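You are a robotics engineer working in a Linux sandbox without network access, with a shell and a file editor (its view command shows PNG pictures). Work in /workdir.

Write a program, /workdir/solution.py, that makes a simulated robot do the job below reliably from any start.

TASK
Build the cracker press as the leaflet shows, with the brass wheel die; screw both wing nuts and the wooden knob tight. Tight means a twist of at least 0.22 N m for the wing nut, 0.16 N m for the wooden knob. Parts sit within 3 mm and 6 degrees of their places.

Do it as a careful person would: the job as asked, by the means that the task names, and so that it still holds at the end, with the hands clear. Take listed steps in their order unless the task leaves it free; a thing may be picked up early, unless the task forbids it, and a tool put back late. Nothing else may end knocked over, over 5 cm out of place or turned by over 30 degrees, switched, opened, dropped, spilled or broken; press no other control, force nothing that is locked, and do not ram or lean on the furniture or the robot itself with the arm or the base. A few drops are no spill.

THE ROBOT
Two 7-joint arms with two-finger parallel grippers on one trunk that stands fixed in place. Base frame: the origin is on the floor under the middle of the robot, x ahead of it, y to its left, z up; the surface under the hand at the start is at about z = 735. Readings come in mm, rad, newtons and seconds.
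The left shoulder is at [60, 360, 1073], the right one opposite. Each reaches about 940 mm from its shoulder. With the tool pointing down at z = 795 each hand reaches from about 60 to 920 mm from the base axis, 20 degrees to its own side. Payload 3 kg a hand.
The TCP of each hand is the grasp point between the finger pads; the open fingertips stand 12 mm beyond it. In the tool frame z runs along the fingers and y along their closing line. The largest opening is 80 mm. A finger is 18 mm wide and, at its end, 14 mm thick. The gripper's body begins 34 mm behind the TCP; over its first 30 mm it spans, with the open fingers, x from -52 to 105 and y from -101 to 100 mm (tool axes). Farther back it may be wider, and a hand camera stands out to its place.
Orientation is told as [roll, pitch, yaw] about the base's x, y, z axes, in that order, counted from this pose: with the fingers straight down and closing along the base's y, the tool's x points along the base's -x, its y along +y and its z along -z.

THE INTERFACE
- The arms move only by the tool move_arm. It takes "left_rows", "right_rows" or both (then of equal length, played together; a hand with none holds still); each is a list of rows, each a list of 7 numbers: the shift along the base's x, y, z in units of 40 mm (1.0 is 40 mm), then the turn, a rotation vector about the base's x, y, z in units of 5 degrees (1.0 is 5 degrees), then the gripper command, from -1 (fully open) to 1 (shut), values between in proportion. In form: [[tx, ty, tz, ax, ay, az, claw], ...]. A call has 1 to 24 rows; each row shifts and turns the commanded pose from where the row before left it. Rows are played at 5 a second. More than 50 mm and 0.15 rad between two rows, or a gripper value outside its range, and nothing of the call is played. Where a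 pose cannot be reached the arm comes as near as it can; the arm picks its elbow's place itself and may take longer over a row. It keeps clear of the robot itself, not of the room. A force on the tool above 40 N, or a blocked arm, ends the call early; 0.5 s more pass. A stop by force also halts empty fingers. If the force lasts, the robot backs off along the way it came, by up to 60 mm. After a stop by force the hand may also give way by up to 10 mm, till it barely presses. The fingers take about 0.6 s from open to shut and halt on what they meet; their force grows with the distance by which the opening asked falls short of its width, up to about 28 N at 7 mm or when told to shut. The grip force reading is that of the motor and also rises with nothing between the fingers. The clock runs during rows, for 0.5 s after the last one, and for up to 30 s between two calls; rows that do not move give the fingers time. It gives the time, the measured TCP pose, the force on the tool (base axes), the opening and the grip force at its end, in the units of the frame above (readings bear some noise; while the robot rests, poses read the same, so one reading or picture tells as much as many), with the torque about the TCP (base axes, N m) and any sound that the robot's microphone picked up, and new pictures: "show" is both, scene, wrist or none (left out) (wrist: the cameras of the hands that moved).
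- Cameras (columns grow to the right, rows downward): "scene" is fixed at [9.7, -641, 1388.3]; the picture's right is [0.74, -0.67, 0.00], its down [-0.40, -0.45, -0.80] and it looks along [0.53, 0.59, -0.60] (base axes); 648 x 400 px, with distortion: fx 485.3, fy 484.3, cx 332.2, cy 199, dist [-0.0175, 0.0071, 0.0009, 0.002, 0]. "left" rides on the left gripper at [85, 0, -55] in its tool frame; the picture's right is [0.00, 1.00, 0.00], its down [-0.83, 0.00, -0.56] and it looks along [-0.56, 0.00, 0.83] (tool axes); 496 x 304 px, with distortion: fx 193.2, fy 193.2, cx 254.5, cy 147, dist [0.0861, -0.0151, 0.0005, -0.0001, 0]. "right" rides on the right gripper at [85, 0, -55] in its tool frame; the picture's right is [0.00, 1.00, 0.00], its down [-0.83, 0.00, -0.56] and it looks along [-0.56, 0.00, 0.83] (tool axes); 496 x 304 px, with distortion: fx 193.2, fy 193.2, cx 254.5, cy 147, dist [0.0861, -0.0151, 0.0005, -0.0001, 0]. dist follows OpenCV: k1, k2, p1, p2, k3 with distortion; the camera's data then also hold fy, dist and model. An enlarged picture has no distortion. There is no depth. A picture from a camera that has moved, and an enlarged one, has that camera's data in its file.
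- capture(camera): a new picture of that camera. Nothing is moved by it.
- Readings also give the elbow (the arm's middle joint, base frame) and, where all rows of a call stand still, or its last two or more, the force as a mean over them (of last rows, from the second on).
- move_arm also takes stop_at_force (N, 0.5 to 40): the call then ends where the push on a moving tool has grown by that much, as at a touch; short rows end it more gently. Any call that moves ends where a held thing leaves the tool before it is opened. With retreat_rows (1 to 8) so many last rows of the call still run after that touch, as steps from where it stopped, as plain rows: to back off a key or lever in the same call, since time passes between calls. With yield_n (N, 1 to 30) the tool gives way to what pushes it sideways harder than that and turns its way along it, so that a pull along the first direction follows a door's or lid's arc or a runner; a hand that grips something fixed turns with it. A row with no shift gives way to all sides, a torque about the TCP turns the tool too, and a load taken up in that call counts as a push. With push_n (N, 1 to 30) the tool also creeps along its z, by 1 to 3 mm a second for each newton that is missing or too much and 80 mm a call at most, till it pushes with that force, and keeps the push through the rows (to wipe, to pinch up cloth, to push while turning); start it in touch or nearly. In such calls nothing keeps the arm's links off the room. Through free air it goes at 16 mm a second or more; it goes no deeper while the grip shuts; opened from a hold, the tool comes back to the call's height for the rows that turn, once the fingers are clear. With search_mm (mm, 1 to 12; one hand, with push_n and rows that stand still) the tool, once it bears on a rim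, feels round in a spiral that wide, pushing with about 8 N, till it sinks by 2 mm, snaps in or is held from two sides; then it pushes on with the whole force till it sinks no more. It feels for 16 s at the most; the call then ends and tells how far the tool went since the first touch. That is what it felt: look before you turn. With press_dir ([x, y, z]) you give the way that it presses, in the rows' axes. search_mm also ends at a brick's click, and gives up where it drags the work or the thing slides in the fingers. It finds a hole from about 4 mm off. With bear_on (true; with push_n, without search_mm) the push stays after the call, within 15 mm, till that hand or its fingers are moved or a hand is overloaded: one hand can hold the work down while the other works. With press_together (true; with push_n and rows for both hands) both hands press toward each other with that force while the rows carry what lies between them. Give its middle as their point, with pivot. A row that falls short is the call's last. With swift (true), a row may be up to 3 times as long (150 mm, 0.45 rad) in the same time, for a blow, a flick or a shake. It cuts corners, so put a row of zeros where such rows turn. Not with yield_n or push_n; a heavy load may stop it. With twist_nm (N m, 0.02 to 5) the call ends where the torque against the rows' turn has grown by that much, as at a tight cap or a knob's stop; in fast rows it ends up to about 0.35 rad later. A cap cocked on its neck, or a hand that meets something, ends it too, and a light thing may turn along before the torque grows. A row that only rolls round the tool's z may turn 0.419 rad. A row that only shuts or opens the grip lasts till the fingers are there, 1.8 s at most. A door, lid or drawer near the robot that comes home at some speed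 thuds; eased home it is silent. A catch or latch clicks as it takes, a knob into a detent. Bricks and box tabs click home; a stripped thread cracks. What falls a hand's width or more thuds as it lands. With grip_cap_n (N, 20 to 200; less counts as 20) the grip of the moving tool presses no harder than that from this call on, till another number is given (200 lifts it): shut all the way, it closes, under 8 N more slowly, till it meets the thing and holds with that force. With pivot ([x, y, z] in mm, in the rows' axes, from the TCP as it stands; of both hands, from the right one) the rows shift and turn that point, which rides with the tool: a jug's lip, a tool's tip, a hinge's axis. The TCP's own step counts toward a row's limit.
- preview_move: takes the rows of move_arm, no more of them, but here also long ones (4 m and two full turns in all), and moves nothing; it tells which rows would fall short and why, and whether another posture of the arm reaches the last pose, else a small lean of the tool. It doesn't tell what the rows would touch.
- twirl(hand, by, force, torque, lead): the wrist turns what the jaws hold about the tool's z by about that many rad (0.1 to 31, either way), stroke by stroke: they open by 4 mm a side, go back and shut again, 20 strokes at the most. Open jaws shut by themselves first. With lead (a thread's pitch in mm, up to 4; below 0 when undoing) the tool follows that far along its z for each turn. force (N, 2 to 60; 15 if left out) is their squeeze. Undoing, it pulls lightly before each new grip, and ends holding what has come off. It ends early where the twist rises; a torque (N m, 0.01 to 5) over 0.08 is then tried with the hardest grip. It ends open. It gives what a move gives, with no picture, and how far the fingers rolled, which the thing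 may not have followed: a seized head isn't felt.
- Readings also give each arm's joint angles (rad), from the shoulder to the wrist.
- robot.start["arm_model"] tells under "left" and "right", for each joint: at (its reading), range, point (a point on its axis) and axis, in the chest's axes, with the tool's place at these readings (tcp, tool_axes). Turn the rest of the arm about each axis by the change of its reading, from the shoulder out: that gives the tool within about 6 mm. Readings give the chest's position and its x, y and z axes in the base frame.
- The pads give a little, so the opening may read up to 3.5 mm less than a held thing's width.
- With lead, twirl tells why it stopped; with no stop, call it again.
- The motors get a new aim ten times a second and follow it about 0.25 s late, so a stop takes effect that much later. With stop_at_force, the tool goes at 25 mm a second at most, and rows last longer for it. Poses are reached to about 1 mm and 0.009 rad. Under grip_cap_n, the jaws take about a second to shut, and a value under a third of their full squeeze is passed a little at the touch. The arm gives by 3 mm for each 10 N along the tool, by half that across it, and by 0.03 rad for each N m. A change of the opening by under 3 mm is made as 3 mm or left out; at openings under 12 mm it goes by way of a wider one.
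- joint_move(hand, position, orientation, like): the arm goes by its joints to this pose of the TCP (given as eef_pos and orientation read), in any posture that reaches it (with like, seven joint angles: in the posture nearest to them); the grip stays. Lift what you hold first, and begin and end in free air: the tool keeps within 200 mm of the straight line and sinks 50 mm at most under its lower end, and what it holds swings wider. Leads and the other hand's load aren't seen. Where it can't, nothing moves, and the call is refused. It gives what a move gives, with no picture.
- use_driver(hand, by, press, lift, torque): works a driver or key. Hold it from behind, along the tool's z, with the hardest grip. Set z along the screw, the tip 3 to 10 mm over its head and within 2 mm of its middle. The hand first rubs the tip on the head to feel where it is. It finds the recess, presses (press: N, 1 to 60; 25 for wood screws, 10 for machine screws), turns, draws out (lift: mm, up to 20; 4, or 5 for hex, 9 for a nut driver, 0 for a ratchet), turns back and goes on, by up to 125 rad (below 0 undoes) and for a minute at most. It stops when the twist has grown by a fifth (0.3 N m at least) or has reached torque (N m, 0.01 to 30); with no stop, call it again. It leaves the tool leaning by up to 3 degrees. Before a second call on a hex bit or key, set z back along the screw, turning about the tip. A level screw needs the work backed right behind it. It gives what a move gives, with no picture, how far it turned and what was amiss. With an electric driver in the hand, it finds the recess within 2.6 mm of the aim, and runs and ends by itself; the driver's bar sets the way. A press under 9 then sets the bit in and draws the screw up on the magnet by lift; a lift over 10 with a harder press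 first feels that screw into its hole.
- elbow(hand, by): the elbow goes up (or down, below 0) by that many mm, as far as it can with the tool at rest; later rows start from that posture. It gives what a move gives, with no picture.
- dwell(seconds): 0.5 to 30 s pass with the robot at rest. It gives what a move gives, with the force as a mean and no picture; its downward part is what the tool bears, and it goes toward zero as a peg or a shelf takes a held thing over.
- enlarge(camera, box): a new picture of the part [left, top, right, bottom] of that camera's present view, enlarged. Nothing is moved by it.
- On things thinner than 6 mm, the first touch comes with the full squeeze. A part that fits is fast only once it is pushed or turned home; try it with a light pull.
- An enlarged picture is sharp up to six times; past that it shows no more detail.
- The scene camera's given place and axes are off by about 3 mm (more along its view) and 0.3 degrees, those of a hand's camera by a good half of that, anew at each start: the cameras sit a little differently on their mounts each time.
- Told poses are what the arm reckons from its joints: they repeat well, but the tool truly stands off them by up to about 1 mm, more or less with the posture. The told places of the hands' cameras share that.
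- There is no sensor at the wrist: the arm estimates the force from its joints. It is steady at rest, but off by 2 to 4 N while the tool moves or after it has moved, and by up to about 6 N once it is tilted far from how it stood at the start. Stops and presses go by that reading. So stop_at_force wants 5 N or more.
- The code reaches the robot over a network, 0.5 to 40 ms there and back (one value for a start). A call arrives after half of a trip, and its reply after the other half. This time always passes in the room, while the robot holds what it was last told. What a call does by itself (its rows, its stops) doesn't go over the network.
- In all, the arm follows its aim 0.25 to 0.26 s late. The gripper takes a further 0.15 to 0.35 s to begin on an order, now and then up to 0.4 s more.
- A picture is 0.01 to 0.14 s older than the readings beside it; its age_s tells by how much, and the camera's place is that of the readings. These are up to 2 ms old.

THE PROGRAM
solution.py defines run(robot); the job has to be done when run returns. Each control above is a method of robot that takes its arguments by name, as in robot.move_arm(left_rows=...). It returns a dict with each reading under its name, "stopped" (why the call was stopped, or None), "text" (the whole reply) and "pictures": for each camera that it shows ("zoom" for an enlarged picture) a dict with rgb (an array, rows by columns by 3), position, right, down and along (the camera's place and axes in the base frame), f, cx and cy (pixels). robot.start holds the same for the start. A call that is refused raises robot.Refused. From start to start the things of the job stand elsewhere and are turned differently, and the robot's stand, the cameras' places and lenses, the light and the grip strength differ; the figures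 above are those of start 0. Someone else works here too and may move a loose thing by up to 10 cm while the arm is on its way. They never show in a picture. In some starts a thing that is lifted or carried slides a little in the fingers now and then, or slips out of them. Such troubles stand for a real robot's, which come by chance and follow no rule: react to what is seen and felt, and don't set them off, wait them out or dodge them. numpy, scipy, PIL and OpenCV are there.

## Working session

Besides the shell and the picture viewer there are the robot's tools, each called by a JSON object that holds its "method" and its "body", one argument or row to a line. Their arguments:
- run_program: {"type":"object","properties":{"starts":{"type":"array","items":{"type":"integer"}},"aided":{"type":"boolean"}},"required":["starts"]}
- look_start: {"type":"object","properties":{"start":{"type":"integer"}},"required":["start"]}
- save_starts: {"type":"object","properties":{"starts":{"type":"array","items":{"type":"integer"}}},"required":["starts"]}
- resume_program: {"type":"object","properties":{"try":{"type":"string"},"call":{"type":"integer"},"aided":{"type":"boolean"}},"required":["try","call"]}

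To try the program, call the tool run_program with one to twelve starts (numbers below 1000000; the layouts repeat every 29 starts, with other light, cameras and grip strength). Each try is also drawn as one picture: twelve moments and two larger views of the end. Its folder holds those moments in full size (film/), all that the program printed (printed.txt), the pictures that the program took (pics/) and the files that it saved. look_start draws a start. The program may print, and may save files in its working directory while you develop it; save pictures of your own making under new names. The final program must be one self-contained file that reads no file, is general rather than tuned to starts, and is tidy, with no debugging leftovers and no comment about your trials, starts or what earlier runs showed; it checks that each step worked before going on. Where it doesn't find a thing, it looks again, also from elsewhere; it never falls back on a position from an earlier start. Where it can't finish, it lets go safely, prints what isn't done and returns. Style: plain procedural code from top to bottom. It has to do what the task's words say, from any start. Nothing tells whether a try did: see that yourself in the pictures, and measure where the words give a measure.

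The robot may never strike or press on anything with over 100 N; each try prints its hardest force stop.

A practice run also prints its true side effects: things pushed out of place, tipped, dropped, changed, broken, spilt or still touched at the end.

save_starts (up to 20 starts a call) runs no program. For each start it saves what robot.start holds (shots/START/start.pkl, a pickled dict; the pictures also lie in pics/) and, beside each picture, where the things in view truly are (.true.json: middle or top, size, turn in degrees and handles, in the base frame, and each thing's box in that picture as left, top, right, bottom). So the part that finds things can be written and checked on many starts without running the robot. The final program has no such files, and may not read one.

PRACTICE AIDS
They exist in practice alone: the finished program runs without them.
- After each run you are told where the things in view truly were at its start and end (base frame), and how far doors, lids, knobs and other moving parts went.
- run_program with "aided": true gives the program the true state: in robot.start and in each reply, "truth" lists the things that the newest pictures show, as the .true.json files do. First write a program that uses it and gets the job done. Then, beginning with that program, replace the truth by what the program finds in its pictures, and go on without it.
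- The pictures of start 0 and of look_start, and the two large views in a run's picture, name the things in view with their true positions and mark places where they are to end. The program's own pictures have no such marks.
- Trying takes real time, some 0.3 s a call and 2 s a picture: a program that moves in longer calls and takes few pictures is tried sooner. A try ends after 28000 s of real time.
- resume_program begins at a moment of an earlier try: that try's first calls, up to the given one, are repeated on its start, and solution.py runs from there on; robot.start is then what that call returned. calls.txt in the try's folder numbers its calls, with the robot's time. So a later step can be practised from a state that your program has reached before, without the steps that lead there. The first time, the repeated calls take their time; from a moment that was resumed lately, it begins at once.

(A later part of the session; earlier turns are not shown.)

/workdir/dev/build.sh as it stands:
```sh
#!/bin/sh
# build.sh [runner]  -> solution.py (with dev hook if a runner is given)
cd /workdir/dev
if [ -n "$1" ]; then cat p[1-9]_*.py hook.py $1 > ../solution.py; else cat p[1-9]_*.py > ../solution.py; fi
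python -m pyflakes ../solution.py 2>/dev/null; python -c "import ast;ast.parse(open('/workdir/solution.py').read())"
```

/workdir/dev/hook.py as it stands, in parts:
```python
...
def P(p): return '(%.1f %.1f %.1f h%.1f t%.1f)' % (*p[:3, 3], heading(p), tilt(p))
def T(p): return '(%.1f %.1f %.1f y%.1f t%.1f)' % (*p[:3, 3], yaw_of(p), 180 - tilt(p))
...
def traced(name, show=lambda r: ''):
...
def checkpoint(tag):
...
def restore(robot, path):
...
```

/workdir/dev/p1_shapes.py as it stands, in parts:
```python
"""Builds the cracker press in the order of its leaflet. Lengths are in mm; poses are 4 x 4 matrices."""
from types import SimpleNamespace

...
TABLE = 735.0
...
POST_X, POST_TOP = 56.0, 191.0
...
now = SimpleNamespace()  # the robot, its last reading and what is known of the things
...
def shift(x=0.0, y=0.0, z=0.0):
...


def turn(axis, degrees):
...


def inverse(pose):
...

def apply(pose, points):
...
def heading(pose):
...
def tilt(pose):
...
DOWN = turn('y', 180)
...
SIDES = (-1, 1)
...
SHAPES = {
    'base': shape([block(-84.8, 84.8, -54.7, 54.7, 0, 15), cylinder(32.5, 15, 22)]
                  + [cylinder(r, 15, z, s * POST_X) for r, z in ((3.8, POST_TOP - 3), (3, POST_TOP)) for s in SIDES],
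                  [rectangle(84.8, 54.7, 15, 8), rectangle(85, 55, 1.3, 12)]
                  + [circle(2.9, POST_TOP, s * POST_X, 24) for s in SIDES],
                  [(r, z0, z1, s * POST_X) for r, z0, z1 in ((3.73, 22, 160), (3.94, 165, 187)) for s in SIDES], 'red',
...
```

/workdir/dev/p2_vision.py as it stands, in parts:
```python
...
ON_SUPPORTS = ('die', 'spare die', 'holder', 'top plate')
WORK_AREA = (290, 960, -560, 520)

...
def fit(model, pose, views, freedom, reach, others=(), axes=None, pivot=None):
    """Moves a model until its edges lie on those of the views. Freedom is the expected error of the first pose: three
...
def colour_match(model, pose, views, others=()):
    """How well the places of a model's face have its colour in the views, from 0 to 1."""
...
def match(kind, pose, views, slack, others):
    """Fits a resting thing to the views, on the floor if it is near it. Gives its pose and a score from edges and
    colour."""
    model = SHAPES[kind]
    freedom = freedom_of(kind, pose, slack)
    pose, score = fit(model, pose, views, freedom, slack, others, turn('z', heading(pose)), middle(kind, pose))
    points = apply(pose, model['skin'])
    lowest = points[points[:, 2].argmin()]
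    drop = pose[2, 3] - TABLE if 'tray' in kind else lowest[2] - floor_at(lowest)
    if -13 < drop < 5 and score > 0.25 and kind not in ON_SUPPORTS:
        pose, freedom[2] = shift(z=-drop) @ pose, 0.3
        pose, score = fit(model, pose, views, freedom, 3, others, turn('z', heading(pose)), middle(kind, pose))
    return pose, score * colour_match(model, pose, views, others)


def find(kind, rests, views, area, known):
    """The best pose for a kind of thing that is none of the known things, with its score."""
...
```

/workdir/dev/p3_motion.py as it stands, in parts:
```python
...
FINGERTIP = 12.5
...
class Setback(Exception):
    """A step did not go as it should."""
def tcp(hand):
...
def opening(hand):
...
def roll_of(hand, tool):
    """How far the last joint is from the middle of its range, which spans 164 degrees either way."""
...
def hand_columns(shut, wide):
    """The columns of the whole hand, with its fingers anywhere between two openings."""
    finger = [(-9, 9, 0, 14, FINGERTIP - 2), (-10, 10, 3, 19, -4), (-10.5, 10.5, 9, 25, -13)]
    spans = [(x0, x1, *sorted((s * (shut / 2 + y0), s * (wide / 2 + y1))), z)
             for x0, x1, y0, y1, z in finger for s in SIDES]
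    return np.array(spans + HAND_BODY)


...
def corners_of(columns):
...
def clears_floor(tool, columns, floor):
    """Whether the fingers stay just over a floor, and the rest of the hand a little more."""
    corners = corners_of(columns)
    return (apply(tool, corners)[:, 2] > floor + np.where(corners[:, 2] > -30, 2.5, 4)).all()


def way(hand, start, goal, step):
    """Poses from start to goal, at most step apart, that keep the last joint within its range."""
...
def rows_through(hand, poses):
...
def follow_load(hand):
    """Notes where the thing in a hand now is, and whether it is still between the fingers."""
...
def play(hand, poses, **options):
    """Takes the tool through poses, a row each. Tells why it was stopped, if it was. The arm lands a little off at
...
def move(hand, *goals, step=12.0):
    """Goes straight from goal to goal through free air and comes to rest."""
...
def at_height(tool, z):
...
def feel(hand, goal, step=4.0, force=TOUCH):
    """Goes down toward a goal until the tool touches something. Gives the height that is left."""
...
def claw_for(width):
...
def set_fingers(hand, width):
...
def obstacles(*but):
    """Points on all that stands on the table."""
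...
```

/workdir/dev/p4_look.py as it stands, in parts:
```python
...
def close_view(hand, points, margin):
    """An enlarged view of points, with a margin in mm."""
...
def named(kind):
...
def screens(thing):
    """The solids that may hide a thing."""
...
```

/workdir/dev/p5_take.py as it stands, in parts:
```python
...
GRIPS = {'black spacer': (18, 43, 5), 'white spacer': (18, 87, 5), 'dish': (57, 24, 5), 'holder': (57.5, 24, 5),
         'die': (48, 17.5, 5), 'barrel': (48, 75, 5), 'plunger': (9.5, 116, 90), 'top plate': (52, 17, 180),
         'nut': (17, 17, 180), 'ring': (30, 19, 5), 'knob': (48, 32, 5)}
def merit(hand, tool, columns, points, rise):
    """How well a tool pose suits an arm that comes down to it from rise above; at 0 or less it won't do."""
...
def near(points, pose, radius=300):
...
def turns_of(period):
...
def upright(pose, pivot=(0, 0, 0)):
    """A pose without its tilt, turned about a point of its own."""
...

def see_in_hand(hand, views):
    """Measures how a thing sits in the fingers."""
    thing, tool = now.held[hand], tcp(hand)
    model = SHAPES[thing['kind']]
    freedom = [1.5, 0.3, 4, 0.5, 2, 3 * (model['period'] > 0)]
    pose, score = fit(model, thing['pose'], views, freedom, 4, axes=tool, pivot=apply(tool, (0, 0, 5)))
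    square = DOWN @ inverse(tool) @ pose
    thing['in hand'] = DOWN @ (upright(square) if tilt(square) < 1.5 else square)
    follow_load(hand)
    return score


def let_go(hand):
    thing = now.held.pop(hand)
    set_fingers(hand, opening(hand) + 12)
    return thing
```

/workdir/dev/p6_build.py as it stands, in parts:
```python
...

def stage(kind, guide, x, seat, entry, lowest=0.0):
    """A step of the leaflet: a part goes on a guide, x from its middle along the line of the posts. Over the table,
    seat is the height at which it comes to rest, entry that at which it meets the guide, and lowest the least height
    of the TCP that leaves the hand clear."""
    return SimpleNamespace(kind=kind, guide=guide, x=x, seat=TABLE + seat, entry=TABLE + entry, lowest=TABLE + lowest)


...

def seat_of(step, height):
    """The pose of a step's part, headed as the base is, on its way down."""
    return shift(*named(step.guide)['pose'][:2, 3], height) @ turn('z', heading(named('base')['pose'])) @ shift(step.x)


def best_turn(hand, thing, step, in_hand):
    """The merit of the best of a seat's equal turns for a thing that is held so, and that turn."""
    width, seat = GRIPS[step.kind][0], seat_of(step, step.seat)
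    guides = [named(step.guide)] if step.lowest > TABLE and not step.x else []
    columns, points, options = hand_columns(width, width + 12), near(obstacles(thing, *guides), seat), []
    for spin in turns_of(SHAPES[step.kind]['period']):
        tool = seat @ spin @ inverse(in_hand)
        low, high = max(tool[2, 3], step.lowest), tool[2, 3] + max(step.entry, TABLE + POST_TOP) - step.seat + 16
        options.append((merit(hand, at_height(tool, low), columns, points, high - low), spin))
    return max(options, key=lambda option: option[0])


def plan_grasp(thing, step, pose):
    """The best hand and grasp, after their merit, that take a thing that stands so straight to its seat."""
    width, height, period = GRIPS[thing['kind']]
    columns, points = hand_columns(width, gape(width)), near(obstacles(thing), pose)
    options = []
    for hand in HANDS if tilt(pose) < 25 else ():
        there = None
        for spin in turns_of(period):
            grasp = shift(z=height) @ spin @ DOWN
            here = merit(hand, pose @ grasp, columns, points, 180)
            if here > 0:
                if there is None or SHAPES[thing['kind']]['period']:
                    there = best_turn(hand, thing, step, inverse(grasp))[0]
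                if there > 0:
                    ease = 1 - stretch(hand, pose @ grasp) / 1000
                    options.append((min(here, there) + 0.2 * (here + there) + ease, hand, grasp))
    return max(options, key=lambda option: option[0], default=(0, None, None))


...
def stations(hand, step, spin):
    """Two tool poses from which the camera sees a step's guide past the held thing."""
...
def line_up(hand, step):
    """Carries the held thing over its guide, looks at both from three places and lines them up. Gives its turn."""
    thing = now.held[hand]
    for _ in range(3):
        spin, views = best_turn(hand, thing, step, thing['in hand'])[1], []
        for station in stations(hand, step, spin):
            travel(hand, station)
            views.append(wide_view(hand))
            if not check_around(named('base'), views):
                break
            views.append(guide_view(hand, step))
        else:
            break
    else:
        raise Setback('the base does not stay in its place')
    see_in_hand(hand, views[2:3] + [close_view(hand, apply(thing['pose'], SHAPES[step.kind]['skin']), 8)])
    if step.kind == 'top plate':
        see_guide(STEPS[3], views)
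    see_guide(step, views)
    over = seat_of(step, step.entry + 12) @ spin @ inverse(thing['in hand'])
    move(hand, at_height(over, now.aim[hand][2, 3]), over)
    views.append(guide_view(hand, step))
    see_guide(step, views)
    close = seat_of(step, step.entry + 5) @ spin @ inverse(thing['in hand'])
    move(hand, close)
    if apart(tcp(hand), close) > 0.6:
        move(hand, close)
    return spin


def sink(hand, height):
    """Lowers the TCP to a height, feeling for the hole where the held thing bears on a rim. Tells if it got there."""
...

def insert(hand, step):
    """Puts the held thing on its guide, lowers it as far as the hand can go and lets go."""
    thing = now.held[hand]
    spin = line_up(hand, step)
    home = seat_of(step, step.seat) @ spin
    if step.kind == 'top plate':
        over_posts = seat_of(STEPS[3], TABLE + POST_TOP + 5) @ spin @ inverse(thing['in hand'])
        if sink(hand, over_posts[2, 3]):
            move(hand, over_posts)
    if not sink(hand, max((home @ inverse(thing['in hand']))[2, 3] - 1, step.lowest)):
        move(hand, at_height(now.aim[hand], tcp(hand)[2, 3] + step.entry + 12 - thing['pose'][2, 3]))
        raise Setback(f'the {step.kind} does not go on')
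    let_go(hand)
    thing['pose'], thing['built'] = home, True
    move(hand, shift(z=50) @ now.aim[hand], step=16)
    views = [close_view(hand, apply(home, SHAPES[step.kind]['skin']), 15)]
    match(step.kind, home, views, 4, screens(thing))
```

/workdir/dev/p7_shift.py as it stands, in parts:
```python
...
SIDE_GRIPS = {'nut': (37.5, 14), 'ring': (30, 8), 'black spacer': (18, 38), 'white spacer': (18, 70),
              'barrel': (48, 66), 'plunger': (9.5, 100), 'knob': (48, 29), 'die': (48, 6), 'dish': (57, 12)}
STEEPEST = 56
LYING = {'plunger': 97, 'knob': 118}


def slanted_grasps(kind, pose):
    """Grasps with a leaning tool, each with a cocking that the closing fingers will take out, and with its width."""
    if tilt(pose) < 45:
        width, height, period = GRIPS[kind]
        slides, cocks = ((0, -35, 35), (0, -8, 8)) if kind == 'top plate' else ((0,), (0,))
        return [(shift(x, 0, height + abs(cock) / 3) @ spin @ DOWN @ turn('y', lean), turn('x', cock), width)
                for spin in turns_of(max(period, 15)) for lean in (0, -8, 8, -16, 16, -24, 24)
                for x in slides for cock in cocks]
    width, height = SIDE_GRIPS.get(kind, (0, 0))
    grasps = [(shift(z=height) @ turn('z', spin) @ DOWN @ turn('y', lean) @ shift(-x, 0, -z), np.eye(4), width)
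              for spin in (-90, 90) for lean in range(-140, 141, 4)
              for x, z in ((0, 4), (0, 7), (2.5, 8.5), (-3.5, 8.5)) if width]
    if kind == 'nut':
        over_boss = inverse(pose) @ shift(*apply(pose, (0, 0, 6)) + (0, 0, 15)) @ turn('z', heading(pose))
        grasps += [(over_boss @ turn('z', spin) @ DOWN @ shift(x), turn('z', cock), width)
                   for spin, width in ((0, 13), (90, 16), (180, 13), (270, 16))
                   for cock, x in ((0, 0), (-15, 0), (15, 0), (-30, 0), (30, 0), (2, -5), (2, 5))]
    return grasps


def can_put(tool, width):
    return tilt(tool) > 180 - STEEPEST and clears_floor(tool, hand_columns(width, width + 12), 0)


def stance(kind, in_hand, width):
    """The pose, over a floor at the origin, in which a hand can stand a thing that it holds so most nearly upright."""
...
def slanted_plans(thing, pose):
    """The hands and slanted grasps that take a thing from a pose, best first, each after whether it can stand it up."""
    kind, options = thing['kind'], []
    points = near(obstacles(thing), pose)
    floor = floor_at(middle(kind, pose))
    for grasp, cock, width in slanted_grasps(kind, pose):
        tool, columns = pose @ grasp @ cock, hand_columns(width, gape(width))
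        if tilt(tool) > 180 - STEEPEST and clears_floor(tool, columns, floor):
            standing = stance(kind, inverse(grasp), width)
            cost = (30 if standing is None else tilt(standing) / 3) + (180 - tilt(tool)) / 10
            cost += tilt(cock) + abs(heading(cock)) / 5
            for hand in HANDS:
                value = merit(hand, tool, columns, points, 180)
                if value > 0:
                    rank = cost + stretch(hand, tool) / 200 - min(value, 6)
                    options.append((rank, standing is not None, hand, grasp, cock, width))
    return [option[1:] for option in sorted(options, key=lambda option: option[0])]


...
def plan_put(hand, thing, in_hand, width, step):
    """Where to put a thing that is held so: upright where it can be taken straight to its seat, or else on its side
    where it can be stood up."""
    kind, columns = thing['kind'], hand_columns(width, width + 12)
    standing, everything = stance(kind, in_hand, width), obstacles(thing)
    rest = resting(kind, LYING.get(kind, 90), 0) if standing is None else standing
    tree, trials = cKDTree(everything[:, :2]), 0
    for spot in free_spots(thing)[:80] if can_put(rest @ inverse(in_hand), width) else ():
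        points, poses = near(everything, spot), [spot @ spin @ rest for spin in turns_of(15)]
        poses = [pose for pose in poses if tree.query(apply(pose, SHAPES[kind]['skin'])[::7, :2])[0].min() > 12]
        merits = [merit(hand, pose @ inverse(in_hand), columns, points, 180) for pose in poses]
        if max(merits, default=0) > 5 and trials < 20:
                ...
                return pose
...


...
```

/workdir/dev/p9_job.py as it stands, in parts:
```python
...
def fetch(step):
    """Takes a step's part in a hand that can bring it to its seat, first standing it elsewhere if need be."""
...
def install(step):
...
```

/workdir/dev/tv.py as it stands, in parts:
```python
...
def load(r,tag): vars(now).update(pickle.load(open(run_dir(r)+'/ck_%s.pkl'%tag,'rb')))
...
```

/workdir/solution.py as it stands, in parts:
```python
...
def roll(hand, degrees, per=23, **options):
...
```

```bash
cd /workdir/dev
python - <<'E'
s=open('p6_build.py').read()
old=s[s.index("def stage"):s.index("def seat_of")]
new='''def stage(kind, guide, x, seat, entry, lowest=0.0, thread=0.0, twist=0.0):
    """A step of the leaflet: a part goes on a guide, x from its middle along the line of the posts. Over the table,
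    seat is the height at which it comes to rest, entry that at which it meets the guide, and lowest the least height
    of the TCP that leaves the hand clear. A screwed part goes the last mm on a thread, until it holds a twist."""
    return SimpleNamespace(kind=kind, guide=guide, x=x, seat=TABLE + seat, entry=TABLE + entry, lowest=TABLE + lowest,
                           thread=thread, twist=twist)


OVER_POSTS = stage('holder', 'base', 0, 64, POST_TOP)
STEPS = [*(stage('black spacer', 'base', s * POST_X, 18, POST_TOP, 162) for s in SIDES),
         stage('dish', 'base', 0, 18, 22), OVER_POSTS,
         stage('die', 'holder', 0, 72, 89, 101), stage('barrel', 'holder', 0, 82, 89),
         stage('plunger', 'barrel', 0, 82, 162),
         *(stage('white spacer', 'base', s * POST_X, 72, POST_TOP, 162) for s in SIDES),
         stage('top plate', 'plunger', 0, 162, 222, 192),
         *(stage('nut', 'base', s * POST_X, 174, POST_TOP, 192, thread=8, twist=0.5) for s in SIDES),
         stage('ring', 'plunger', 0, 174, 222, 192), stage('knob', 'plunger', 0, 210, 222, 192, thread=6, twist=0.4)]
START_ROLL = 90


'''
s=s.replace(old,new).replace("STEPS[3]","OVER_POSTS")
old=s[s.index("def best_turn"):s.index("def plan_grasp")]
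new='''def best_turn(hand, thing, step, in_hand):
    """The merit of the best of a seat's equal turns for a thing that is held so, and that turn."""
    width, seat = GRIPS[step.kind][0], seat_of(step, step.seat)
    rod = [named('plunger')] if step.entry > TABLE + POST_TOP or step.thread else []
    columns, points, options = hand_columns(width, width + 12), near(obstacles(thing, *rod), seat), []
    spins = turns_of(SHAPES[step.kind]['period'])
    if step.thread:
        spins = [turn('z', START_ROLL - roll_of(hand, seat @ inverse(in_hand)))]
    for spin in spins:
        tool = seat @ spin @ inverse(in_hand)
        low, high = max(tool[2, 3], step.lowest), tool[2, 3] + max(step.entry, TABLE + POST_TOP) - step.seat + 16
        options.append((merit(hand, at_height(tool, low), columns, points, high - low), spin))
    return max(options, key=lambda option: option[0])


'''
s=s.replace(old,new)
i=s.index("def insert")
s=s[:i]+'''def roll(hand, degrees, pace, **options):
    """Rolls the tool clockwise about its z, by pace degrees a row. Tells whether that was stopped."""
    count = int(abs(degrees) / pace) + 1
    return play(hand, [now.aim[hand] @ turn('z', degrees * (k + 1) / count) for k in range(count)], **options)


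def screw(hand, step):
    """Screws the held thing down in half turns, the last ones slowly, until it holds its twist."""
    start, free = tcp(hand), step.thread / (PITCH / 2) - 3
    thing = now.held.pop(hand)
    for count in range(int(free) + 14):
        options = dict(push_n=6) if count < 3 else {}
        while (rest := roll_of(hand, now.aim[hand]) - roll_of(hand, start) + 180) > 2:
            stopped = roll(hand, rest, 23 if count < free else 7.6, twist_nm=step.twist, **options)
            if stopped and 'torque' not in stopped:
                raise Setback(f'the {hand} hand was stopped: {stopped}')
            if stopped and roll(hand, 30, 2, twist_nm=step.twist):
                now.held[hand], thing['width'] = thing, opening(hand)
                return
        set_fingers(hand, max(thing['width'] + 10, 44))
        roll(hand, -180, 23)
        height = max(start[2, 3] - (count + 1) * PITCH / 2, start[2, 3] - step.thread, step.lowest)
        play(hand, [at_height(start, height) @ turn('z', roll_of(hand, start) - roll_of(hand, now.aim[hand]))])
        set_fingers(hand, 0)
    raise Setback(f'the {step.kind} does not get tight')


def insert(hand, step):
    """Puts the held thing on its guide, lowers it as far as the hand can go and lets go."""
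    thing = now.held[hand]
    spin = line_up(hand, step)
    home = seat_of(step, step.seat) @ spin
    if step.kind == 'top plate':
        over_posts = seat_of(OVER_POSTS, OVER_POSTS.entry + 5) @ spin @ inverse(thing['in hand'])
        if sink(hand, over_posts[2, 3]):
            move(hand, over_posts)
    if not sink(hand, max((home @ inverse(thing['in hand']))[2, 3] + step.thread - 1, step.lowest)):
        move(hand, at_height(now.aim[hand], tcp(hand)[2, 3] + step.entry + 12 - thing['pose'][2, 3]))
        raise Setback(f'the {step.kind} does not go on')
    if step.thread:
        screw(hand, step)
        home = at_height(upright(thing['pose']), step.seat)
    let_go(hand)
    thing['pose'], thing['built'] = home, True
    move(hand, shift(z=50) @ now.aim[hand], step=16)
    views = [close_view(hand, apply(home, SHAPES[step.kind]['skin']), 15)]
    match(step.kind, home, views, 4, screens(thing))

'''
s=s.replace("START_ROLL = 90","PITCH = 1.25\nSTART_ROLL = 90")
s=s.replace("        home = at_height(upright(thing['pose']), step.seat)\n","        home = seat_of(step, step.seat) @ turn('z', heading(tcp(hand) @ thing['in hand']) - heading(named('base')['pose']))\n")
open('p6_build.py','w').write(s)
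E
cat > r2.py <<'E'
traced('plan_shift', lambda r: (r[0], T(r[1]), r[3]))
traced('plan_put', lambda r: r is not None and P(r))
def run(robot):
    restore(robot, '/workdir/runs/020_start0/ck_stop.pkl')
    try:
        now.claw['right'] = claw_for(46)
        move('right', shift(z=50) @ now.aim['right'])
        nut = max((t for t in now.things if t['kind'] == 'nut'), key=lambda t: t['pose'][2, 3])
        nut['built'] = True; nut['pose'] = seat_of(STEPS[10], STEPS[10].seat) @ turn('z', -121 - 22)
        for k in (11, 12):
            install(STEPS[k]); checkpoint(k)
        step = STEPS[13]; fetch(step); hand, = now.held; line_up(hand, step); checkpoint('lined')
        feel(hand, shift(z=-17) @ now.aim[hand], 2, 12)
        play(hand, [now.aim[hand]] * 2, push_n=8, search_mm=4)
    except Exception:
        traceback.print_exc(file=sys.stdout); checkpoint('fail')
E
./build.sh r2.py
```

```text
(no output)
```

{"method": "resume_program", "body": {
  "try": "020_start0",
  "call": 374,
  "aided": true
}}

```text
start 0: the program ran to its end; ended at 558 s after 21 calls; force stops 0; side effects: cp right is still touched; picture: runs/021_start0/film.png
truly, at the start (base frame, mm): press base middle [538.0, -72.0, 830.0], turned -158.0 degrees; steel drip dish middle [539.0, 108.0, 750.0], turned -73.0 degrees; short black spacer middle [433.0, 117.0, 764.0], turned 180.0 degrees; long white spacer middle [598.0, 104.0, 786.0], turned -94.0 degrees; short black spacer middle [481.0, 228.0, 764.0], turned -152.0 degrees; long white spacer middle [658.0, 100.0, 786.0], turned -94.0 degrees; die holder middle [542.0, 229.0, 761.0], turned -94.0 degrees; red top plate middle [704.0, 224.0, 751.0], turned -83.0 degrees; brass wheel die middle [554.0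, -361.0, 752.0], turned -89.0 degrees; press barrel middle [652.0, -284.0, 781.0], turned -89.0 degrees; plunger middle [622.0, -368.0, 811.0], turned -112.0 degrees; blue stop ring middle [477.0, -437.0, 748.0], turned -89.0 degrees; wing nut middle [515.0, -459.0, 749.0], turned 98.0 degrees; wing nut middle [476.0, -357.0, 751.0], turned -89.0 degrees; wooden knob middle [585.0, -447.0, 761.0], turned 83.0 degrees; press parts tray middle [559.0, 193.0, 747.0], turned -94.0 degrees
truly, at the end (base frame, mm): press base middle [538.0, -72.0, 830.0], turned -158.0 degrees; steel drip dish middle [538.0, -72.0, 762.0], turned -56.0 degrees; short black spacer middle [486.0, -93.0, 776.0], turned 174.0 degrees; long white spacer middle [486.0, -93.0, 852.0], turned -142.0 degrees; short black spacer middle [589.0, -51.0, 776.0], turned 154.0 degrees; long white spacer middle [590.0, -51.0, 852.0], turned -112.0 degrees; die holder middle [538.0, -72.0, 811.0], turned -158.0 degrees; red top plate middle [539.0, -72.0, 903.0], turned -158.0 degrees; press barrel middle [538.0, -73.0, 857.0], turned -67.0 degrees; blue stop ring middle [477.0, -437.0, 748.0], turned -89.0 degrees; wing nut middle [632.0, -388.0, 749.0], turned 133.0 degrees; wooden knob middle [585.0, -447.0, 761.0], turned 83.0 degrees; press fittings tray middle [574.0, -360.0, 741.0], turned -89.0 degrees; steel ribbon die middle [552.0, -283.0, 752.0], turned -89.0 degrees; cracker press leaflet middle [868.0, -142.0, 868.0], turned -101.0 degrees; yellow t-shirt middle [599.0, 636.0, 770.0], its own corners (two of the hem, then the upper outer ends) [[624.0, 576.0, 736.0], [576.0, 627.0, 736.0], [610.0, 742.0, 736.0], [638.0, 660.0, 736.0]], the middle of its top edge [621.0, 652.0, 812.0],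 17% lying open
Traceback (most recent call last):
  File "solution.py", line 1377, in run
    install(STEPS[k]); checkpoint(k)
    ~~~~~~~^^^^^^^^^^
  File "solution.py", line 1292, in install
    fetch(step)
    ~~~~~^^^^^^
  File "solution.py", line 1284, in fetch
    if pick_up(hand, thing, grasp, width, cock):
       ~~~~~~~^^^^^^^^^^^^^^^^^^^^^^^^^^^^^^^^^
  File "solution.py", line 892, in pick_up
    raise Setback(f'the fingers met something on their way to the {kind}')
<run_path>.Setback: the fingers met something on their way to the nut
```

```bash
cd /workdir && cat runs/021_start0/printed.txt; grep -v "fit#.* base" runs/021_start0/log.txt | grep -v "mv r [18] .*w\(4[345]\|1[56]\).* $" | cut -c1-175 | tail -120
```

```text
Traceback (most recent call last):
  File "solution.py", line 1377, in run
    install(STEPS[k]); checkpoint(k)
    ~~~~~~~^^^^^^^^^^
  File "solution.py", line 1292, in install
    fetch(step)
    ~~~~~^^^^^^
  File "solution.py", line 1284, in fetch
    if pick_up(hand, thing, grasp, width, cock):
       ~~~~~~~^^^^^^^^^^^^^^^^^^^^^^^^^^^^^^^^^
  File "solution.py", line 892, in pick_up
    raise Setback(f'the fingers met something on their way to the {kind}')
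<run_path>.Setback: the fingers met something on their way to the nut
[1 525s]    mv r 6 (486.0 -92.9 976.0 y22.7 t0.9) w45.6 F [ 2.4 -3.  -1.3] Mz0.02 q7 9   
[1 525s] plan_put right -> (625.8 -393.9 749.3 h135.0 t90.0) cpu 0.6
[1 525s] plan_shift -> ('right', '(-3.1 14.7 6.0 y-78.2 t90.1)', 16) cpu 0.8
[2 530s]    mv r 12 (511.1 -460.0 911.7 y6.7 t0.4) w28.6 F [ 0.7 -1.5  0.1] Mz0.32 q7 -19   
[3 530s] fit#0 nut [1] (505.9 -458.0 747.0 h98.4 t90.1) moved [ 2.3 -0.6 -2.3] s0.66 err [ 1.3  0.5 -2. ] yaw 98 tilt 90
[3 530s] fit#1 nut [1] (505.0 -458.0 749.2 h97.8 t90.1) moved [ 0.1  0.9 -0. ] s0.64 err [0.4 0.4 0.2] yaw 98 tilt 90
[3 530s] fit#2 ring [1] (477.3 -437.3 738.6 h-0.0 t0.0) moved [-0.2  0.2 -2.4] s0.87 err [ 0.3 -0.3 -2.4] yaw -89 tilt 0
[3 530s] fit#3 ring [1] (476.8 -437.7 741.0 h0.0 t0.0) moved [-0.5 -0.3 -0. ] s0.86 err [-0.2 -0.7 -0. ] yaw -89 tilt 0
[3 530s] fit#4 knob [1] (583.8 -447.5 742.3 h0.0 t0.0) moved [-1.3  0.   1.4] s0.79 err [-1.2 -0.5  0.3] yaw 83 tilt 0
[3 530s] fit#5 knob [1] (584.8 -447.3 741.1 h0.0 t0.0) moved [1.  0.1 0.1] s0.78 err [-0.2 -0.3 -0.9] yaw 83 tilt 0
[4 532s]    mv r 9 (510.6 -456.5 795.9 y7.7 t1.4) w28.6 F [ 2.1 -0.4  0. ] Mz0.20 q7 -20   
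[5 532s] fit#6 nut [1, 2] (505.0 -457.8 749.9 h97.6 t90.1) moved [ 0.2 -0.   0.7] s0.74 err [0.4 0.6 0.9] yaw 98 tilt 90
[5 532s] fit#7 nut [1, 2] (505.4 -457.8 749.3 h98.0 t90.1) moved [-0.1 -0.5  0.1] s0.73 err [0.8 0.6 0.3] yaw 98 tilt 90
[5 532s] fit#8 nut [2] (505.4 -457.8 749.5 h97.8 t90.1) moved [0.  0.1 0.2] s0.86 err [0.8 0.6 0.5] yaw 98 tilt 90
[5 532s] fit#9 nut [2] (505.6 -457.8 749.3 h97.9 t90.1) moved [-0.  -0.2  0.1] s0.86 err [1.  0.7 0.2] yaw 98 tilt 90
[6 533s]    mv r 3 (511.0 -455.9 775.8 y8.1 t3.5) w28.6 F [ 1.4 -0.7  0.9] Mz0.07 q7 -17   
[7 534s]    mv r 3 (511.6 -455.7 763.8 y8.1 t3.5) w28.6 F [ 1.5 -0.7  1.1] Mz0.27 q7 -17 {'stop_at_force': 7.0}  
[8 536s]    mv r 1 (511.7 -455.9 764.1 y8.1 t3.2) w14.4 F [ 1.3 -1.6  1.9] Mz0.05 q7 -17   
[9 537s]    mv r 5 (511.6 -455.8 794.3 y8.1 t3.1) w14.4 F [ 1.6 -0.5  0.3] Mz0.05 q7 -17   
[10 537s] fit#10 nut [3] (506.0 -457.6 779.4 h100.0 t92.1) moved [-0.6 -0.1  0.1] s0.89 err [1.3 0.2 0. ] yaw 98 tilt 90
[10 537s] plan_put right -> (625.8 -393.9 749.3 h135.0 t90.0) cpu 0.5
[11 541s]    mv r 13 (631.2 -392.4 924.0 y43.3 t11.9) w14.4 F [ 1.6 -2.2  0.3] Mz0.00 q7 -56   
[12 544s]    mv r 14 (631.5 -392.1 775.7 y43.3 t11.9) w14.4 F [ 0.7 -1.2 -0.2] Mz0.20 q7 -60   
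[13 546s]    mv r 7 (631.7 -391.7 764.3 y43.8 t11.9) w14.4 F [ 0.4 -1.1  1.5] Mz0.21 q7 -61 {'stop_at_force': 7.0} STOP the force on the tool changed by as much as was asked; 
[14 547s]    mv r 1 (631.2 -392.9 764.1 y43.8 t11.9) w26.4 F [ 0.2 -0.9  0.6] Mz0.13 q7 -61   
[15 549s]    mv r 6 (631.0 -392.3 803.7 y43.8 t11.9) w26.4 F [ 1.2 -0.5  2. ] Mz0.12 q7 -60   
[15 549s] plan_put right -> (633.2 -386.5 744.6 h15.0 t26.0) cpu 0.1
[15 549s] plan_shift -> ('right', '(-0.0 9.0 15.9 y-90.0 t56.0)', 37.5) cpu 0.7
[16 552s]    mv r 11 (637.2 -382.9 916.6 y44.7 t33.7) w50.4 F [ 1.1 -1.9 -0.9] Mz0.20 q7 -33   
[17 552s] fit#11 nut [4] (625.1 -394.6 747.9 h130.9 t90.3) moved [ 0.   0.9 -1.3] s0.67 err [ 1.   0.3 -1.1] yaw 133 tilt 90
[17 552s] fit#12 nut [4] (625.0 -394.8 749.3 h131.1 t90.3) moved [-0.1  0.2 -0. ] s0.69 err [0.9 0.2 0.2] yaw 133 tilt 90
[17 552s] fit#13 ring [4] (475.3 -438.0 735.8 h0.0 t0.0) moved [-2.2 -0.6 -5.2] s0.92 err [-1.7 -1.  -5.2] yaw -89 tilt 0
[17 552s] fit#14 ring [4] (477.8 -437.5 740.9 h0.0 t0.0) moved [ 2.5  0.6 -0.1] s0.86 err [ 0.8 -0.5 -0.1] yaw -89 tilt 0
[17 552s] fit#15 knob [4] (584.8 -448.6 734.3 h0.0 t0.0) moved [-0.2 -1.1 -6.7] s0.93 err [-0.2 -1.6 -7.7] yaw 83 tilt 0
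[17 552s] fit#16 knob [4] (585.6 -447.5 740.8 h0.0 t0.0) moved [ 0.8  1.1 -0.2] s0.73 err [ 0.6 -0.5 -1.2] yaw 83 tilt 0
[18 555s]    mv r 9 (637.6 -385.3 796.0 y41.2 t35.5) w50.4 F [ 0.8 -1.1  1.2] Mz0.29 q7 -37   
[19 555s] fit#17 nut [4, 5] (625.1 -394.8 749.6 h132.6 t90.2) moved [-0.1 -0.1  0.4] s0.75 err [0.8 0.4 0.6] yaw 133 tilt 90
[19 555s] fit#18 nut [4, 5] (625.1 -394.7 749.4 h132.6 t90.2) moved [ 0. -0.  0.] s0.75 err [0.8 0.4 0.3] yaw 133 tilt 90
[19 555s] fit#19 nut [5] (625.1 -394.7 749.4 h132.8 t90.2) moved [-0. -0.  0.] s0.83 err [0.8 0.4 0.4] yaw 133 tilt 90
[19 555s] fit#20 nut [5] (625.2 -394.7 749.3 h132.8 t90.2) moved [ 0. -0.  0.] s0.84 err [0.8 0.4 0.3] yaw 133 tilt 90
[20 556s]    mv r 3 (637.9 -385.3 775.6 y42.4 t36.9) w50.4 F [ 1.9 -1.8  0. ] Mz0.18 q7 -41   
[21 558s]    mv r 4 (638.6 -385.8 765.9 y42.4 t37.0) w50.2 F [ 1.4 -1.6  2.8] Mz0.17 q7 -41 {'stop_at_force': 7.0} STOP the force on the tool changed by as much as was asked; 
[21 558s] ==== checkpoint fail real 243
```

```bash
cd /workdir && ls runs/021_start0/film; cd dev && cat > t.py <<'E'
from tv import *
load('021_start0','fail')
t=now.aim['right']; print(t)
c=corners_of(hand_columns(50,50)); p=apply(t,c); o=np.argsort(p[:,2])[:12]
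for k in o: print(c[k],p[k])
nut=[t for t in now.things if t['kind']=='nut' and not t['built']][0]
print(nut['pose'])
ps=slanted_plans(nut,nut['pose'])
for p in ps[:6]: print(p[0],p[1],p[2][:3,3],tilt(p[2]),(nut['pose']@p[2])[:3,3],180-tilt(nut['pose']@p[2]))
tr=named('right tray'); print(tr['pose'], apply(inverse(tr['pose']),t[:3,3]))
E
python t.py
```

```text
00_455s.png
01_455s.png
02_479s.png
03_479s.png
04_506s.png
05_506s.png
06_524s.png
07_524s.png
08_552s.png
09_552s.png
10_558s.png
11_558s.png
[[  -0.51   -0.65   -0.56  638.6 ]
 [  -0.66    0.71   -0.23 -385.8 ]
 [   0.55    0.25   -0.8   765.9 ]
 [   0.      0.      0.      1.  ]]
[ -9.  -39.   10.5] [ 662.83 -410.11  742.79]
[ -9.  -35.5  10.5] [ 660.55 -407.61  743.67]
[ -9.  -32.   10.5] [ 658.26 -405.11  744.55]
[ -9.  -28.5  10.5] [ 655.98 -402.61  745.43]
[ -9.  -25.   10.5] [ 653.69 -400.11  746.31]
[-10. -44.  -4.] [ 674.69 -409.71  752.56]
[  9.  -39.   10.5] [ 653.6  -422.01  752.64]
[  9.  -35.5  10.5] [ 651.31 -419.51  753.52]
[-10. -40.  -4.] [ 672.08 -406.85  753.57]
[  9.  -32.   10.5] [ 649.03 -417.01  754.4 ]
[-10. -36.  -4.] [ 669.46 -404.    754.57]
[  9.  -28.5  10.5] [ 646.74 -414.51  755.28]
[[  -0.65    0.18    0.74  625.13]
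 [   0.71   -0.19    0.68 -394.72]
 [   0.26    0.97   -0.    749.36]
 [   0.      0.      0.      1.  ]]
False right [ 3.85 14.5   5.95] 89.82114732522317 [ 629.54 -390.65  764.34] 0.0
False right [ 3.85 14.5   5.95] 89.82114732522317 [ 629.54 -390.65  764.34] 0.0
False right [ 3.85 14.5   5.95] 89.82114732522315 [ 629.54 -390.65  764.34] 0.0
False right [ 8.68 13.22  5.96] 89.82114732522317 [ 626.15 -386.97  764.34] 0.0
False right [ 8.68 13.22  5.96] 89.82114732522317 [ 626.15 -386.97  764.34] 0.0
False right [ 3.85 14.48  0.95] 89.82114732522315 [ 625.86 -394.04  764.34] 0.0
[[   0.02    1.      0.    573.36]
 [  -1.      0.02   -0.   -361.51]
 [  -0.     -0.      1.    734.85]
 [   0.      0.      0.      1.  ]] [25.81 64.65 31.05]
```

View /workdir/runs/021_start0/film.png

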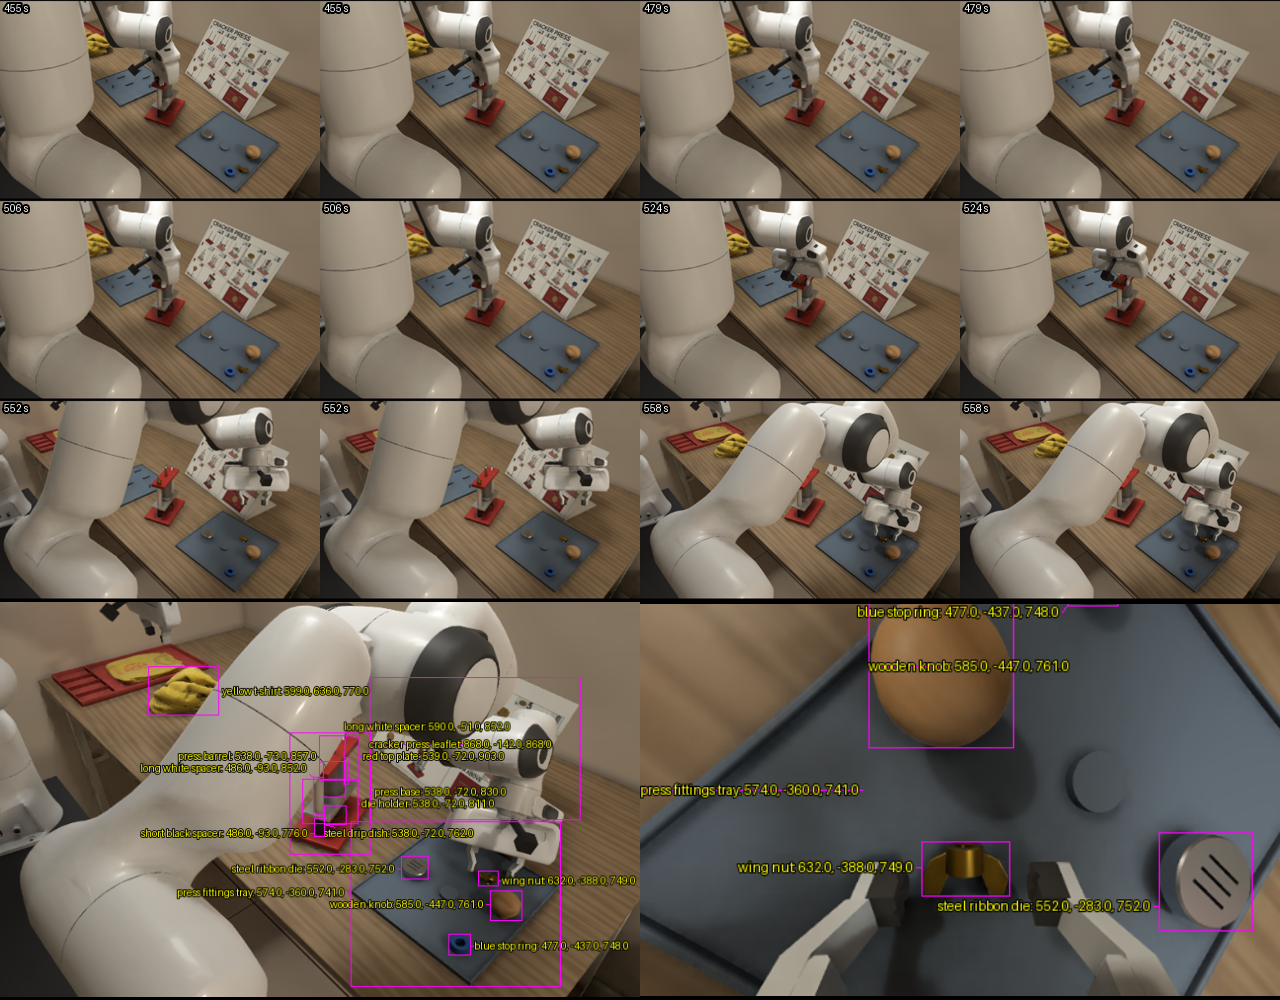

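```bash
cd /workdir/dev && python - <<'E'
s=open('p2_vision.py').read()
s=s.replace("""    return pose, score * colour_match(model, pose, views, others)


def find""","""    score *= colour_match(model, pose, views, others)
    if tilt(pose) > 45 and kind in LYING:
        pose = pose @ turn('z', -np.degrees(np.arctan2(pose[2, 0], pose[2, 1])))
    return pose, score


def find""")
s=s.replace('''    """Fits a resting thing to the views, on the floor if it is near it. Gives its pose and a score from edges and
    colour."""''','''    """Fits a resting thing to the views, on the floor if it is near it. Gives its pose, without the roll of a thing
    that lies on its side, and a score from edges and colour."""''')
s=s.replace("WORK_AREA =","""# By how much a thing is tipped when it lies on its side.
LYING = {'nut': 90, 'ring': 90, 'black spacer': 90, 'white spacer': 90, 'barrel': 90, 'die': 90, 'dish': 90,
         'plunger': 97, 'knob': 118}
WORK_AREA =""")
open('p2_vision.py','w').write(s)

s=open('p7_shift.py').read()
s=s.replace("LYING = {'plunger': 97, 'knob': 118}\n","").replace("LYING.get(kind, 90)","LYING.get(kind, 90)")
old=s[s.index("    width, height = SIDE_GRIPS.get"):s.index("    if kind == 'nut':\n        over_boss")]
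new='''    width, height = SIDE_GRIPS.get(kind, (0, 0))
    grasps, tips = [], [(9 * s, 0, FINGERTIP) for s in SIDES]
    for spin, lean, x in product((-90, 90), range(-140, 141, 4), (-4, 0, 4) if width else ()):
        grasp = shift(z=height) @ turn('z', spin) @ DOWN @ turn('y', lean) @ shift(x, 0, -4)
        if tilt(pose @ grasp) > 180 - STEEPEST:
            back = (floor + 1.4 - apply(pose @ grasp, tips)[:, 2].min()) / -(pose @ grasp)[2, 2]
            if back < 5:
                grasps.append((grasp @ shift(z=-max(back, 0)), np.eye(4), width))
'''
s=s.replace(old,new).replace("def slanted_grasps(kind, pose):","def slanted_grasps(kind, pose, floor):").replace("slanted_grasps(kind, pose):\n        tool","slanted_grasps(kind, pose, floor):\n        tool")
s=s.replace("cost += tilt(cock) + abs(heading(cock)) / 5","cost += tilt(cock) + abs(heading(cock)) / 5 + (tool[2, 3] - floor) / 2 * (tilt(pose) > 45)")
open('p7_shift.py','w').write(s)

s=open('p1_shapes.py').read()
s=s.replace("from types import SimpleNamespace","from itertools import product\nfrom types import SimpleNamespace")
open('p1_shapes.py','w').write(s)

s=open('p3_motion.py').read()
s=s.replace("finger = [(-9, 9, 0, 14, FINGERTIP - 2),","finger = [(-9, 9, 0, 14, FINGERTIP - 1),")
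s=s.replace("np.where(corners[:, 2] > -30, 2.5, 4)","np.where(corners[:, 2] > -30, 1.5, 4)")
open('p3_motion.py','w').write(s)

s=open('p5_take.py').read()
old=s[s.index("def see_in_hand"):s.index("def let_go")]
new='''def see_in_hand(hand, views):
    """Measures how a thing sits in the fingers, where it may have slid or swung."""
    thing, tool = now.held[hand], tcp(hand)
    model, pads = SHAPES[thing['kind']], tool @ shift(z=5)
    freedom, pose, score = [1.5, 0.3, 4, 0.5, 2, 3 * (model['period'] > 0)], thing['pose'], 0.0
    for slid, swung in product((0, 6, 12), (0, -8, 8, -16, 16)):
        if score < 0.75:
            first = pads @ shift(z=slid) @ turn('y', swung) @ inverse(pads) @ thing['pose']
            pose, score = max((pose, score), fit(model, first, views, freedom, 4, axes=tool, pivot=pads[:3, 3]),
                              key=lambda result: result[1])
    square = DOWN @ inverse(tool) @ pose
    thing['in hand'] = DOWN @ (upright(square) if tilt(square) < 1.5 else square)
    follow_load(hand)


'''
s=s.replace(old,new)
open('p5_take.py','w').write(s)
E
cat > t.py <<'E'
from tv import *
load('021_start0','fail')
nut=[t for t in now.things if t['kind']=='nut' and not t['built']][0]
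p=nut['pose']; nut['pose']=p @ turn('z', -np.degrees(np.arctan2(p[2, 0], p[2, 1])))
for yaw in (0,90,180,270):
    pose=shift(*nut['pose'][:3,3])@turn('z',yaw)@shift(*-nut['pose'][:3,3])@nut['pose']
    ps=slanted_plans(nut,pose)
    print(yaw,len(ps))
    for p in ps[:4]:
        st=stance('nut',inverse(p[2]),p[4])
        print('  ',p[0],p[1],apply(inverse(p[2]),(0,0,14)),'pick lean %.0f'%(180-tilt(pose@p[2])),'cam low' if (pose@p[2])[2,0]<0 else 'block low', None if st is None else (round(tilt(st)),round(180-tilt(st@p[2]))))
E
python t.py
```

```text
0 49
   True right [-4.   -0.    7.53] pick lean 34 block low (26, 30)
   False right [-4.   -0.    5.99] pick lean 2 cam low None
   False right [0.   0.   5.86] pick lean 2 cam low None
   False right [4.   0.   5.74] pick lean 2 cam low None
90 55
   True right [-4.   -0.    8.65] pick lean 14 cam low (22, 54)
   True right [0.   0.   8.17] pick lean 18 cam low (20, 52)
   True right [-4.   -0.    7.69] pick lean 42 block low (18, 30)
   True right [-4.  -0.   7.8] pick lean 10 cam low (26, 54)
180 50
   True right [-4.  -0.   7.8] pick lean 10 cam low (26, 54)
   True right [-4.   -0.    8.65] pick lean 14 cam low (22, 54)
   True right [4.   0.   6.63] pick lean 14 cam low (26, 50)
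   True right [ 0.   -0.    7.64] pick lean 14 cam low (24, 52)
270 21
   False right [-0.   -8.   15.02] pick lean 0 cam low None
   False right [-5.   -8.   15.02] pick lean 0 cam low None
   False right [ 5.   -8.   15.02] pick lean 0 cam low None
   False right [-0.   -8.   15.02] pick lean 0 cam low None
```

```bash
cd /workdir/dev && python - <<'E'
s=open('p7_shift.py').read()
old=s[s.index("def slanted_grasps"):s.index("def can_put")]
new='''def slanted_grasps(kind, pose, floor):
    """Grasps with a leaning tool, each with a cocking that the closing fingers will take out, its width, and a cost
    for holding badly."""
    if tilt(pose) < 45:
        width, height, period = GRIPS[kind]
        slides, cocks = ((0, -35, 35), (0, -8, 8)) if kind == 'top plate' else ((0,), (0,))
        return [(shift(x, 0, height + abs(cock) / 3) @ spin @ DOWN @ turn('y', lean), turn('x', cock), width, abs(cock))
                for spin, lean, x, cock in product(turns_of(max(period, 15)), range(-24, 25, 8), slides, cocks)]
    width, height = SIDE_GRIPS.get(kind, (0, 0))
    grasps, tips = [], [(9 * s, 0, FINGERTIP) for s in SIDES]
    for spin, lean, x in product((-90, 90), range(-140, 141, 4), (-4, 0, 4) if width else ()):
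        grasp = shift(z=height) @ turn('z', spin) @ DOWN @ turn('y', lean) @ shift(x, 0, -4)
        if tilt(pose @ grasp) > 180 - STEEPEST:
            back = max(floor + 1.2 - apply(pose @ grasp, tips)[:, 2].min(), 0) / -(pose @ grasp)[2, 2]
            if back < 5:
                grasps.append((grasp @ shift(z=-back), np.eye(4), width, 2.5 * back + abs(x) / 4))
    if kind == 'nut':
        over_boss = inverse(pose) @ shift(*apply(pose, (0, 0, 6)) + (0, 0, 15)) @ turn('z', heading(pose))
        grasps += [(over_boss @ turn('z', spin) @ DOWN @ shift(x), turn('z', cock), width, 12 + abs(cock) / 5 + abs(x) / 9)
                   for spin, width in ((0, 13), (90, 16), (180, 13), (270, 16))
                   for cock, x in ((0, 0), (-15, 0), (15, 0), (-30, 0), (30, 0), (0, -5), (0, 5))]
    return grasps


'''
s=s.replace(old,new)
s=s.replace("    for grasp, cock, width in slanted_grasps(kind, pose, floor):","    for grasp, cock, width, cost in slanted_grasps(kind, pose, floor):")
s=s.replace("            cost = (30 if standing","            cost += (30 if standing").replace("            cost += tilt(cock) + abs(heading(cock)) / 5 + (tool[2, 3] - floor) / 2 * (tilt(pose) > 45)\n","")
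open('p7_shift.py','w').write(s)
s=open('p3_motion.py').read()
s=s.replace("np.where(corners[:, 2] > -30, 1.5, 4)","np.where(corners[:, 2] > -30, 1.4, 4)")
open('p3_motion.py','w').write(s)
E
python t.py
cat > r2.py <<'E'
def run(robot):
    restore(robot, '/workdir/runs/016_start12/ck_base.pkl')
    now.claw['left'] = 1.0; hand = 'left'
    print(np.degrees(now.reading['left_joint angles']), now.reading['left_elbow'])
    for j in robot.start.get('arm_model', {}).get('left', {}).items(): print(j)
    goal = at_height(now.aim[hand], 790)
    r = now.robot.preview_move(left_rows=rows_through(hand, way(hand, now.aim[hand], goal, 12)))
    print(r)
    for z in (900, 860, 830, 815, 800, 790):
        play(hand, way(hand, now.aim[hand], at_height(goal, z), 12))
        print(z, np.degrees(now.reading['left_joint angles']), now.reading['left_elbow'], now.reading['stopped'])
E
./build.sh r2.py
```

```text
0 50
   True right [-4.   -0.    7.29] pick lean 34 block low (26, 30)
   False right [ 0.   -0.    5.66] pick lean 2 cam low None
   False right [ 0.   -0.    5.72] pick lean 2 block low None
   False right [ 4.   -0.    5.54] pick lean 2 cam low None
90 56
   True right [-4.   -0.    7.42] pick lean 42 block low (18, 30)
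   True right [-0.    0.    7.96] pick lean 18 cam low (20, 52)
   True right [-4.   -0.    7.38] pick lean 38 block low (22, 30)
   True right [-4.   -0.    8.44] pick lean 14 cam low (22, 54)
180 47
   True right [ 4.   -0.    6.42] pick lean 14 cam low (26, 50)
   True right [-0.    0.    7.43] pick lean 14 cam low (24, 52)
   True right [4.   0.   6.65] pick lean 18 cam low (22, 50)
   True right [-4.  -0.   7.6] pick lean 10 cam low (26, 54)
270 21
   False right [-0.   -8.   15.02] pick lean 0 cam low None
   False right [-5.   -8.   15.02] pick lean 0 cam low None
   False right [ 5.   -8.   15.02] pick lean 0 cam low None
   False right [-0.   -8.   15.02] pick lean 0 cam low None
```

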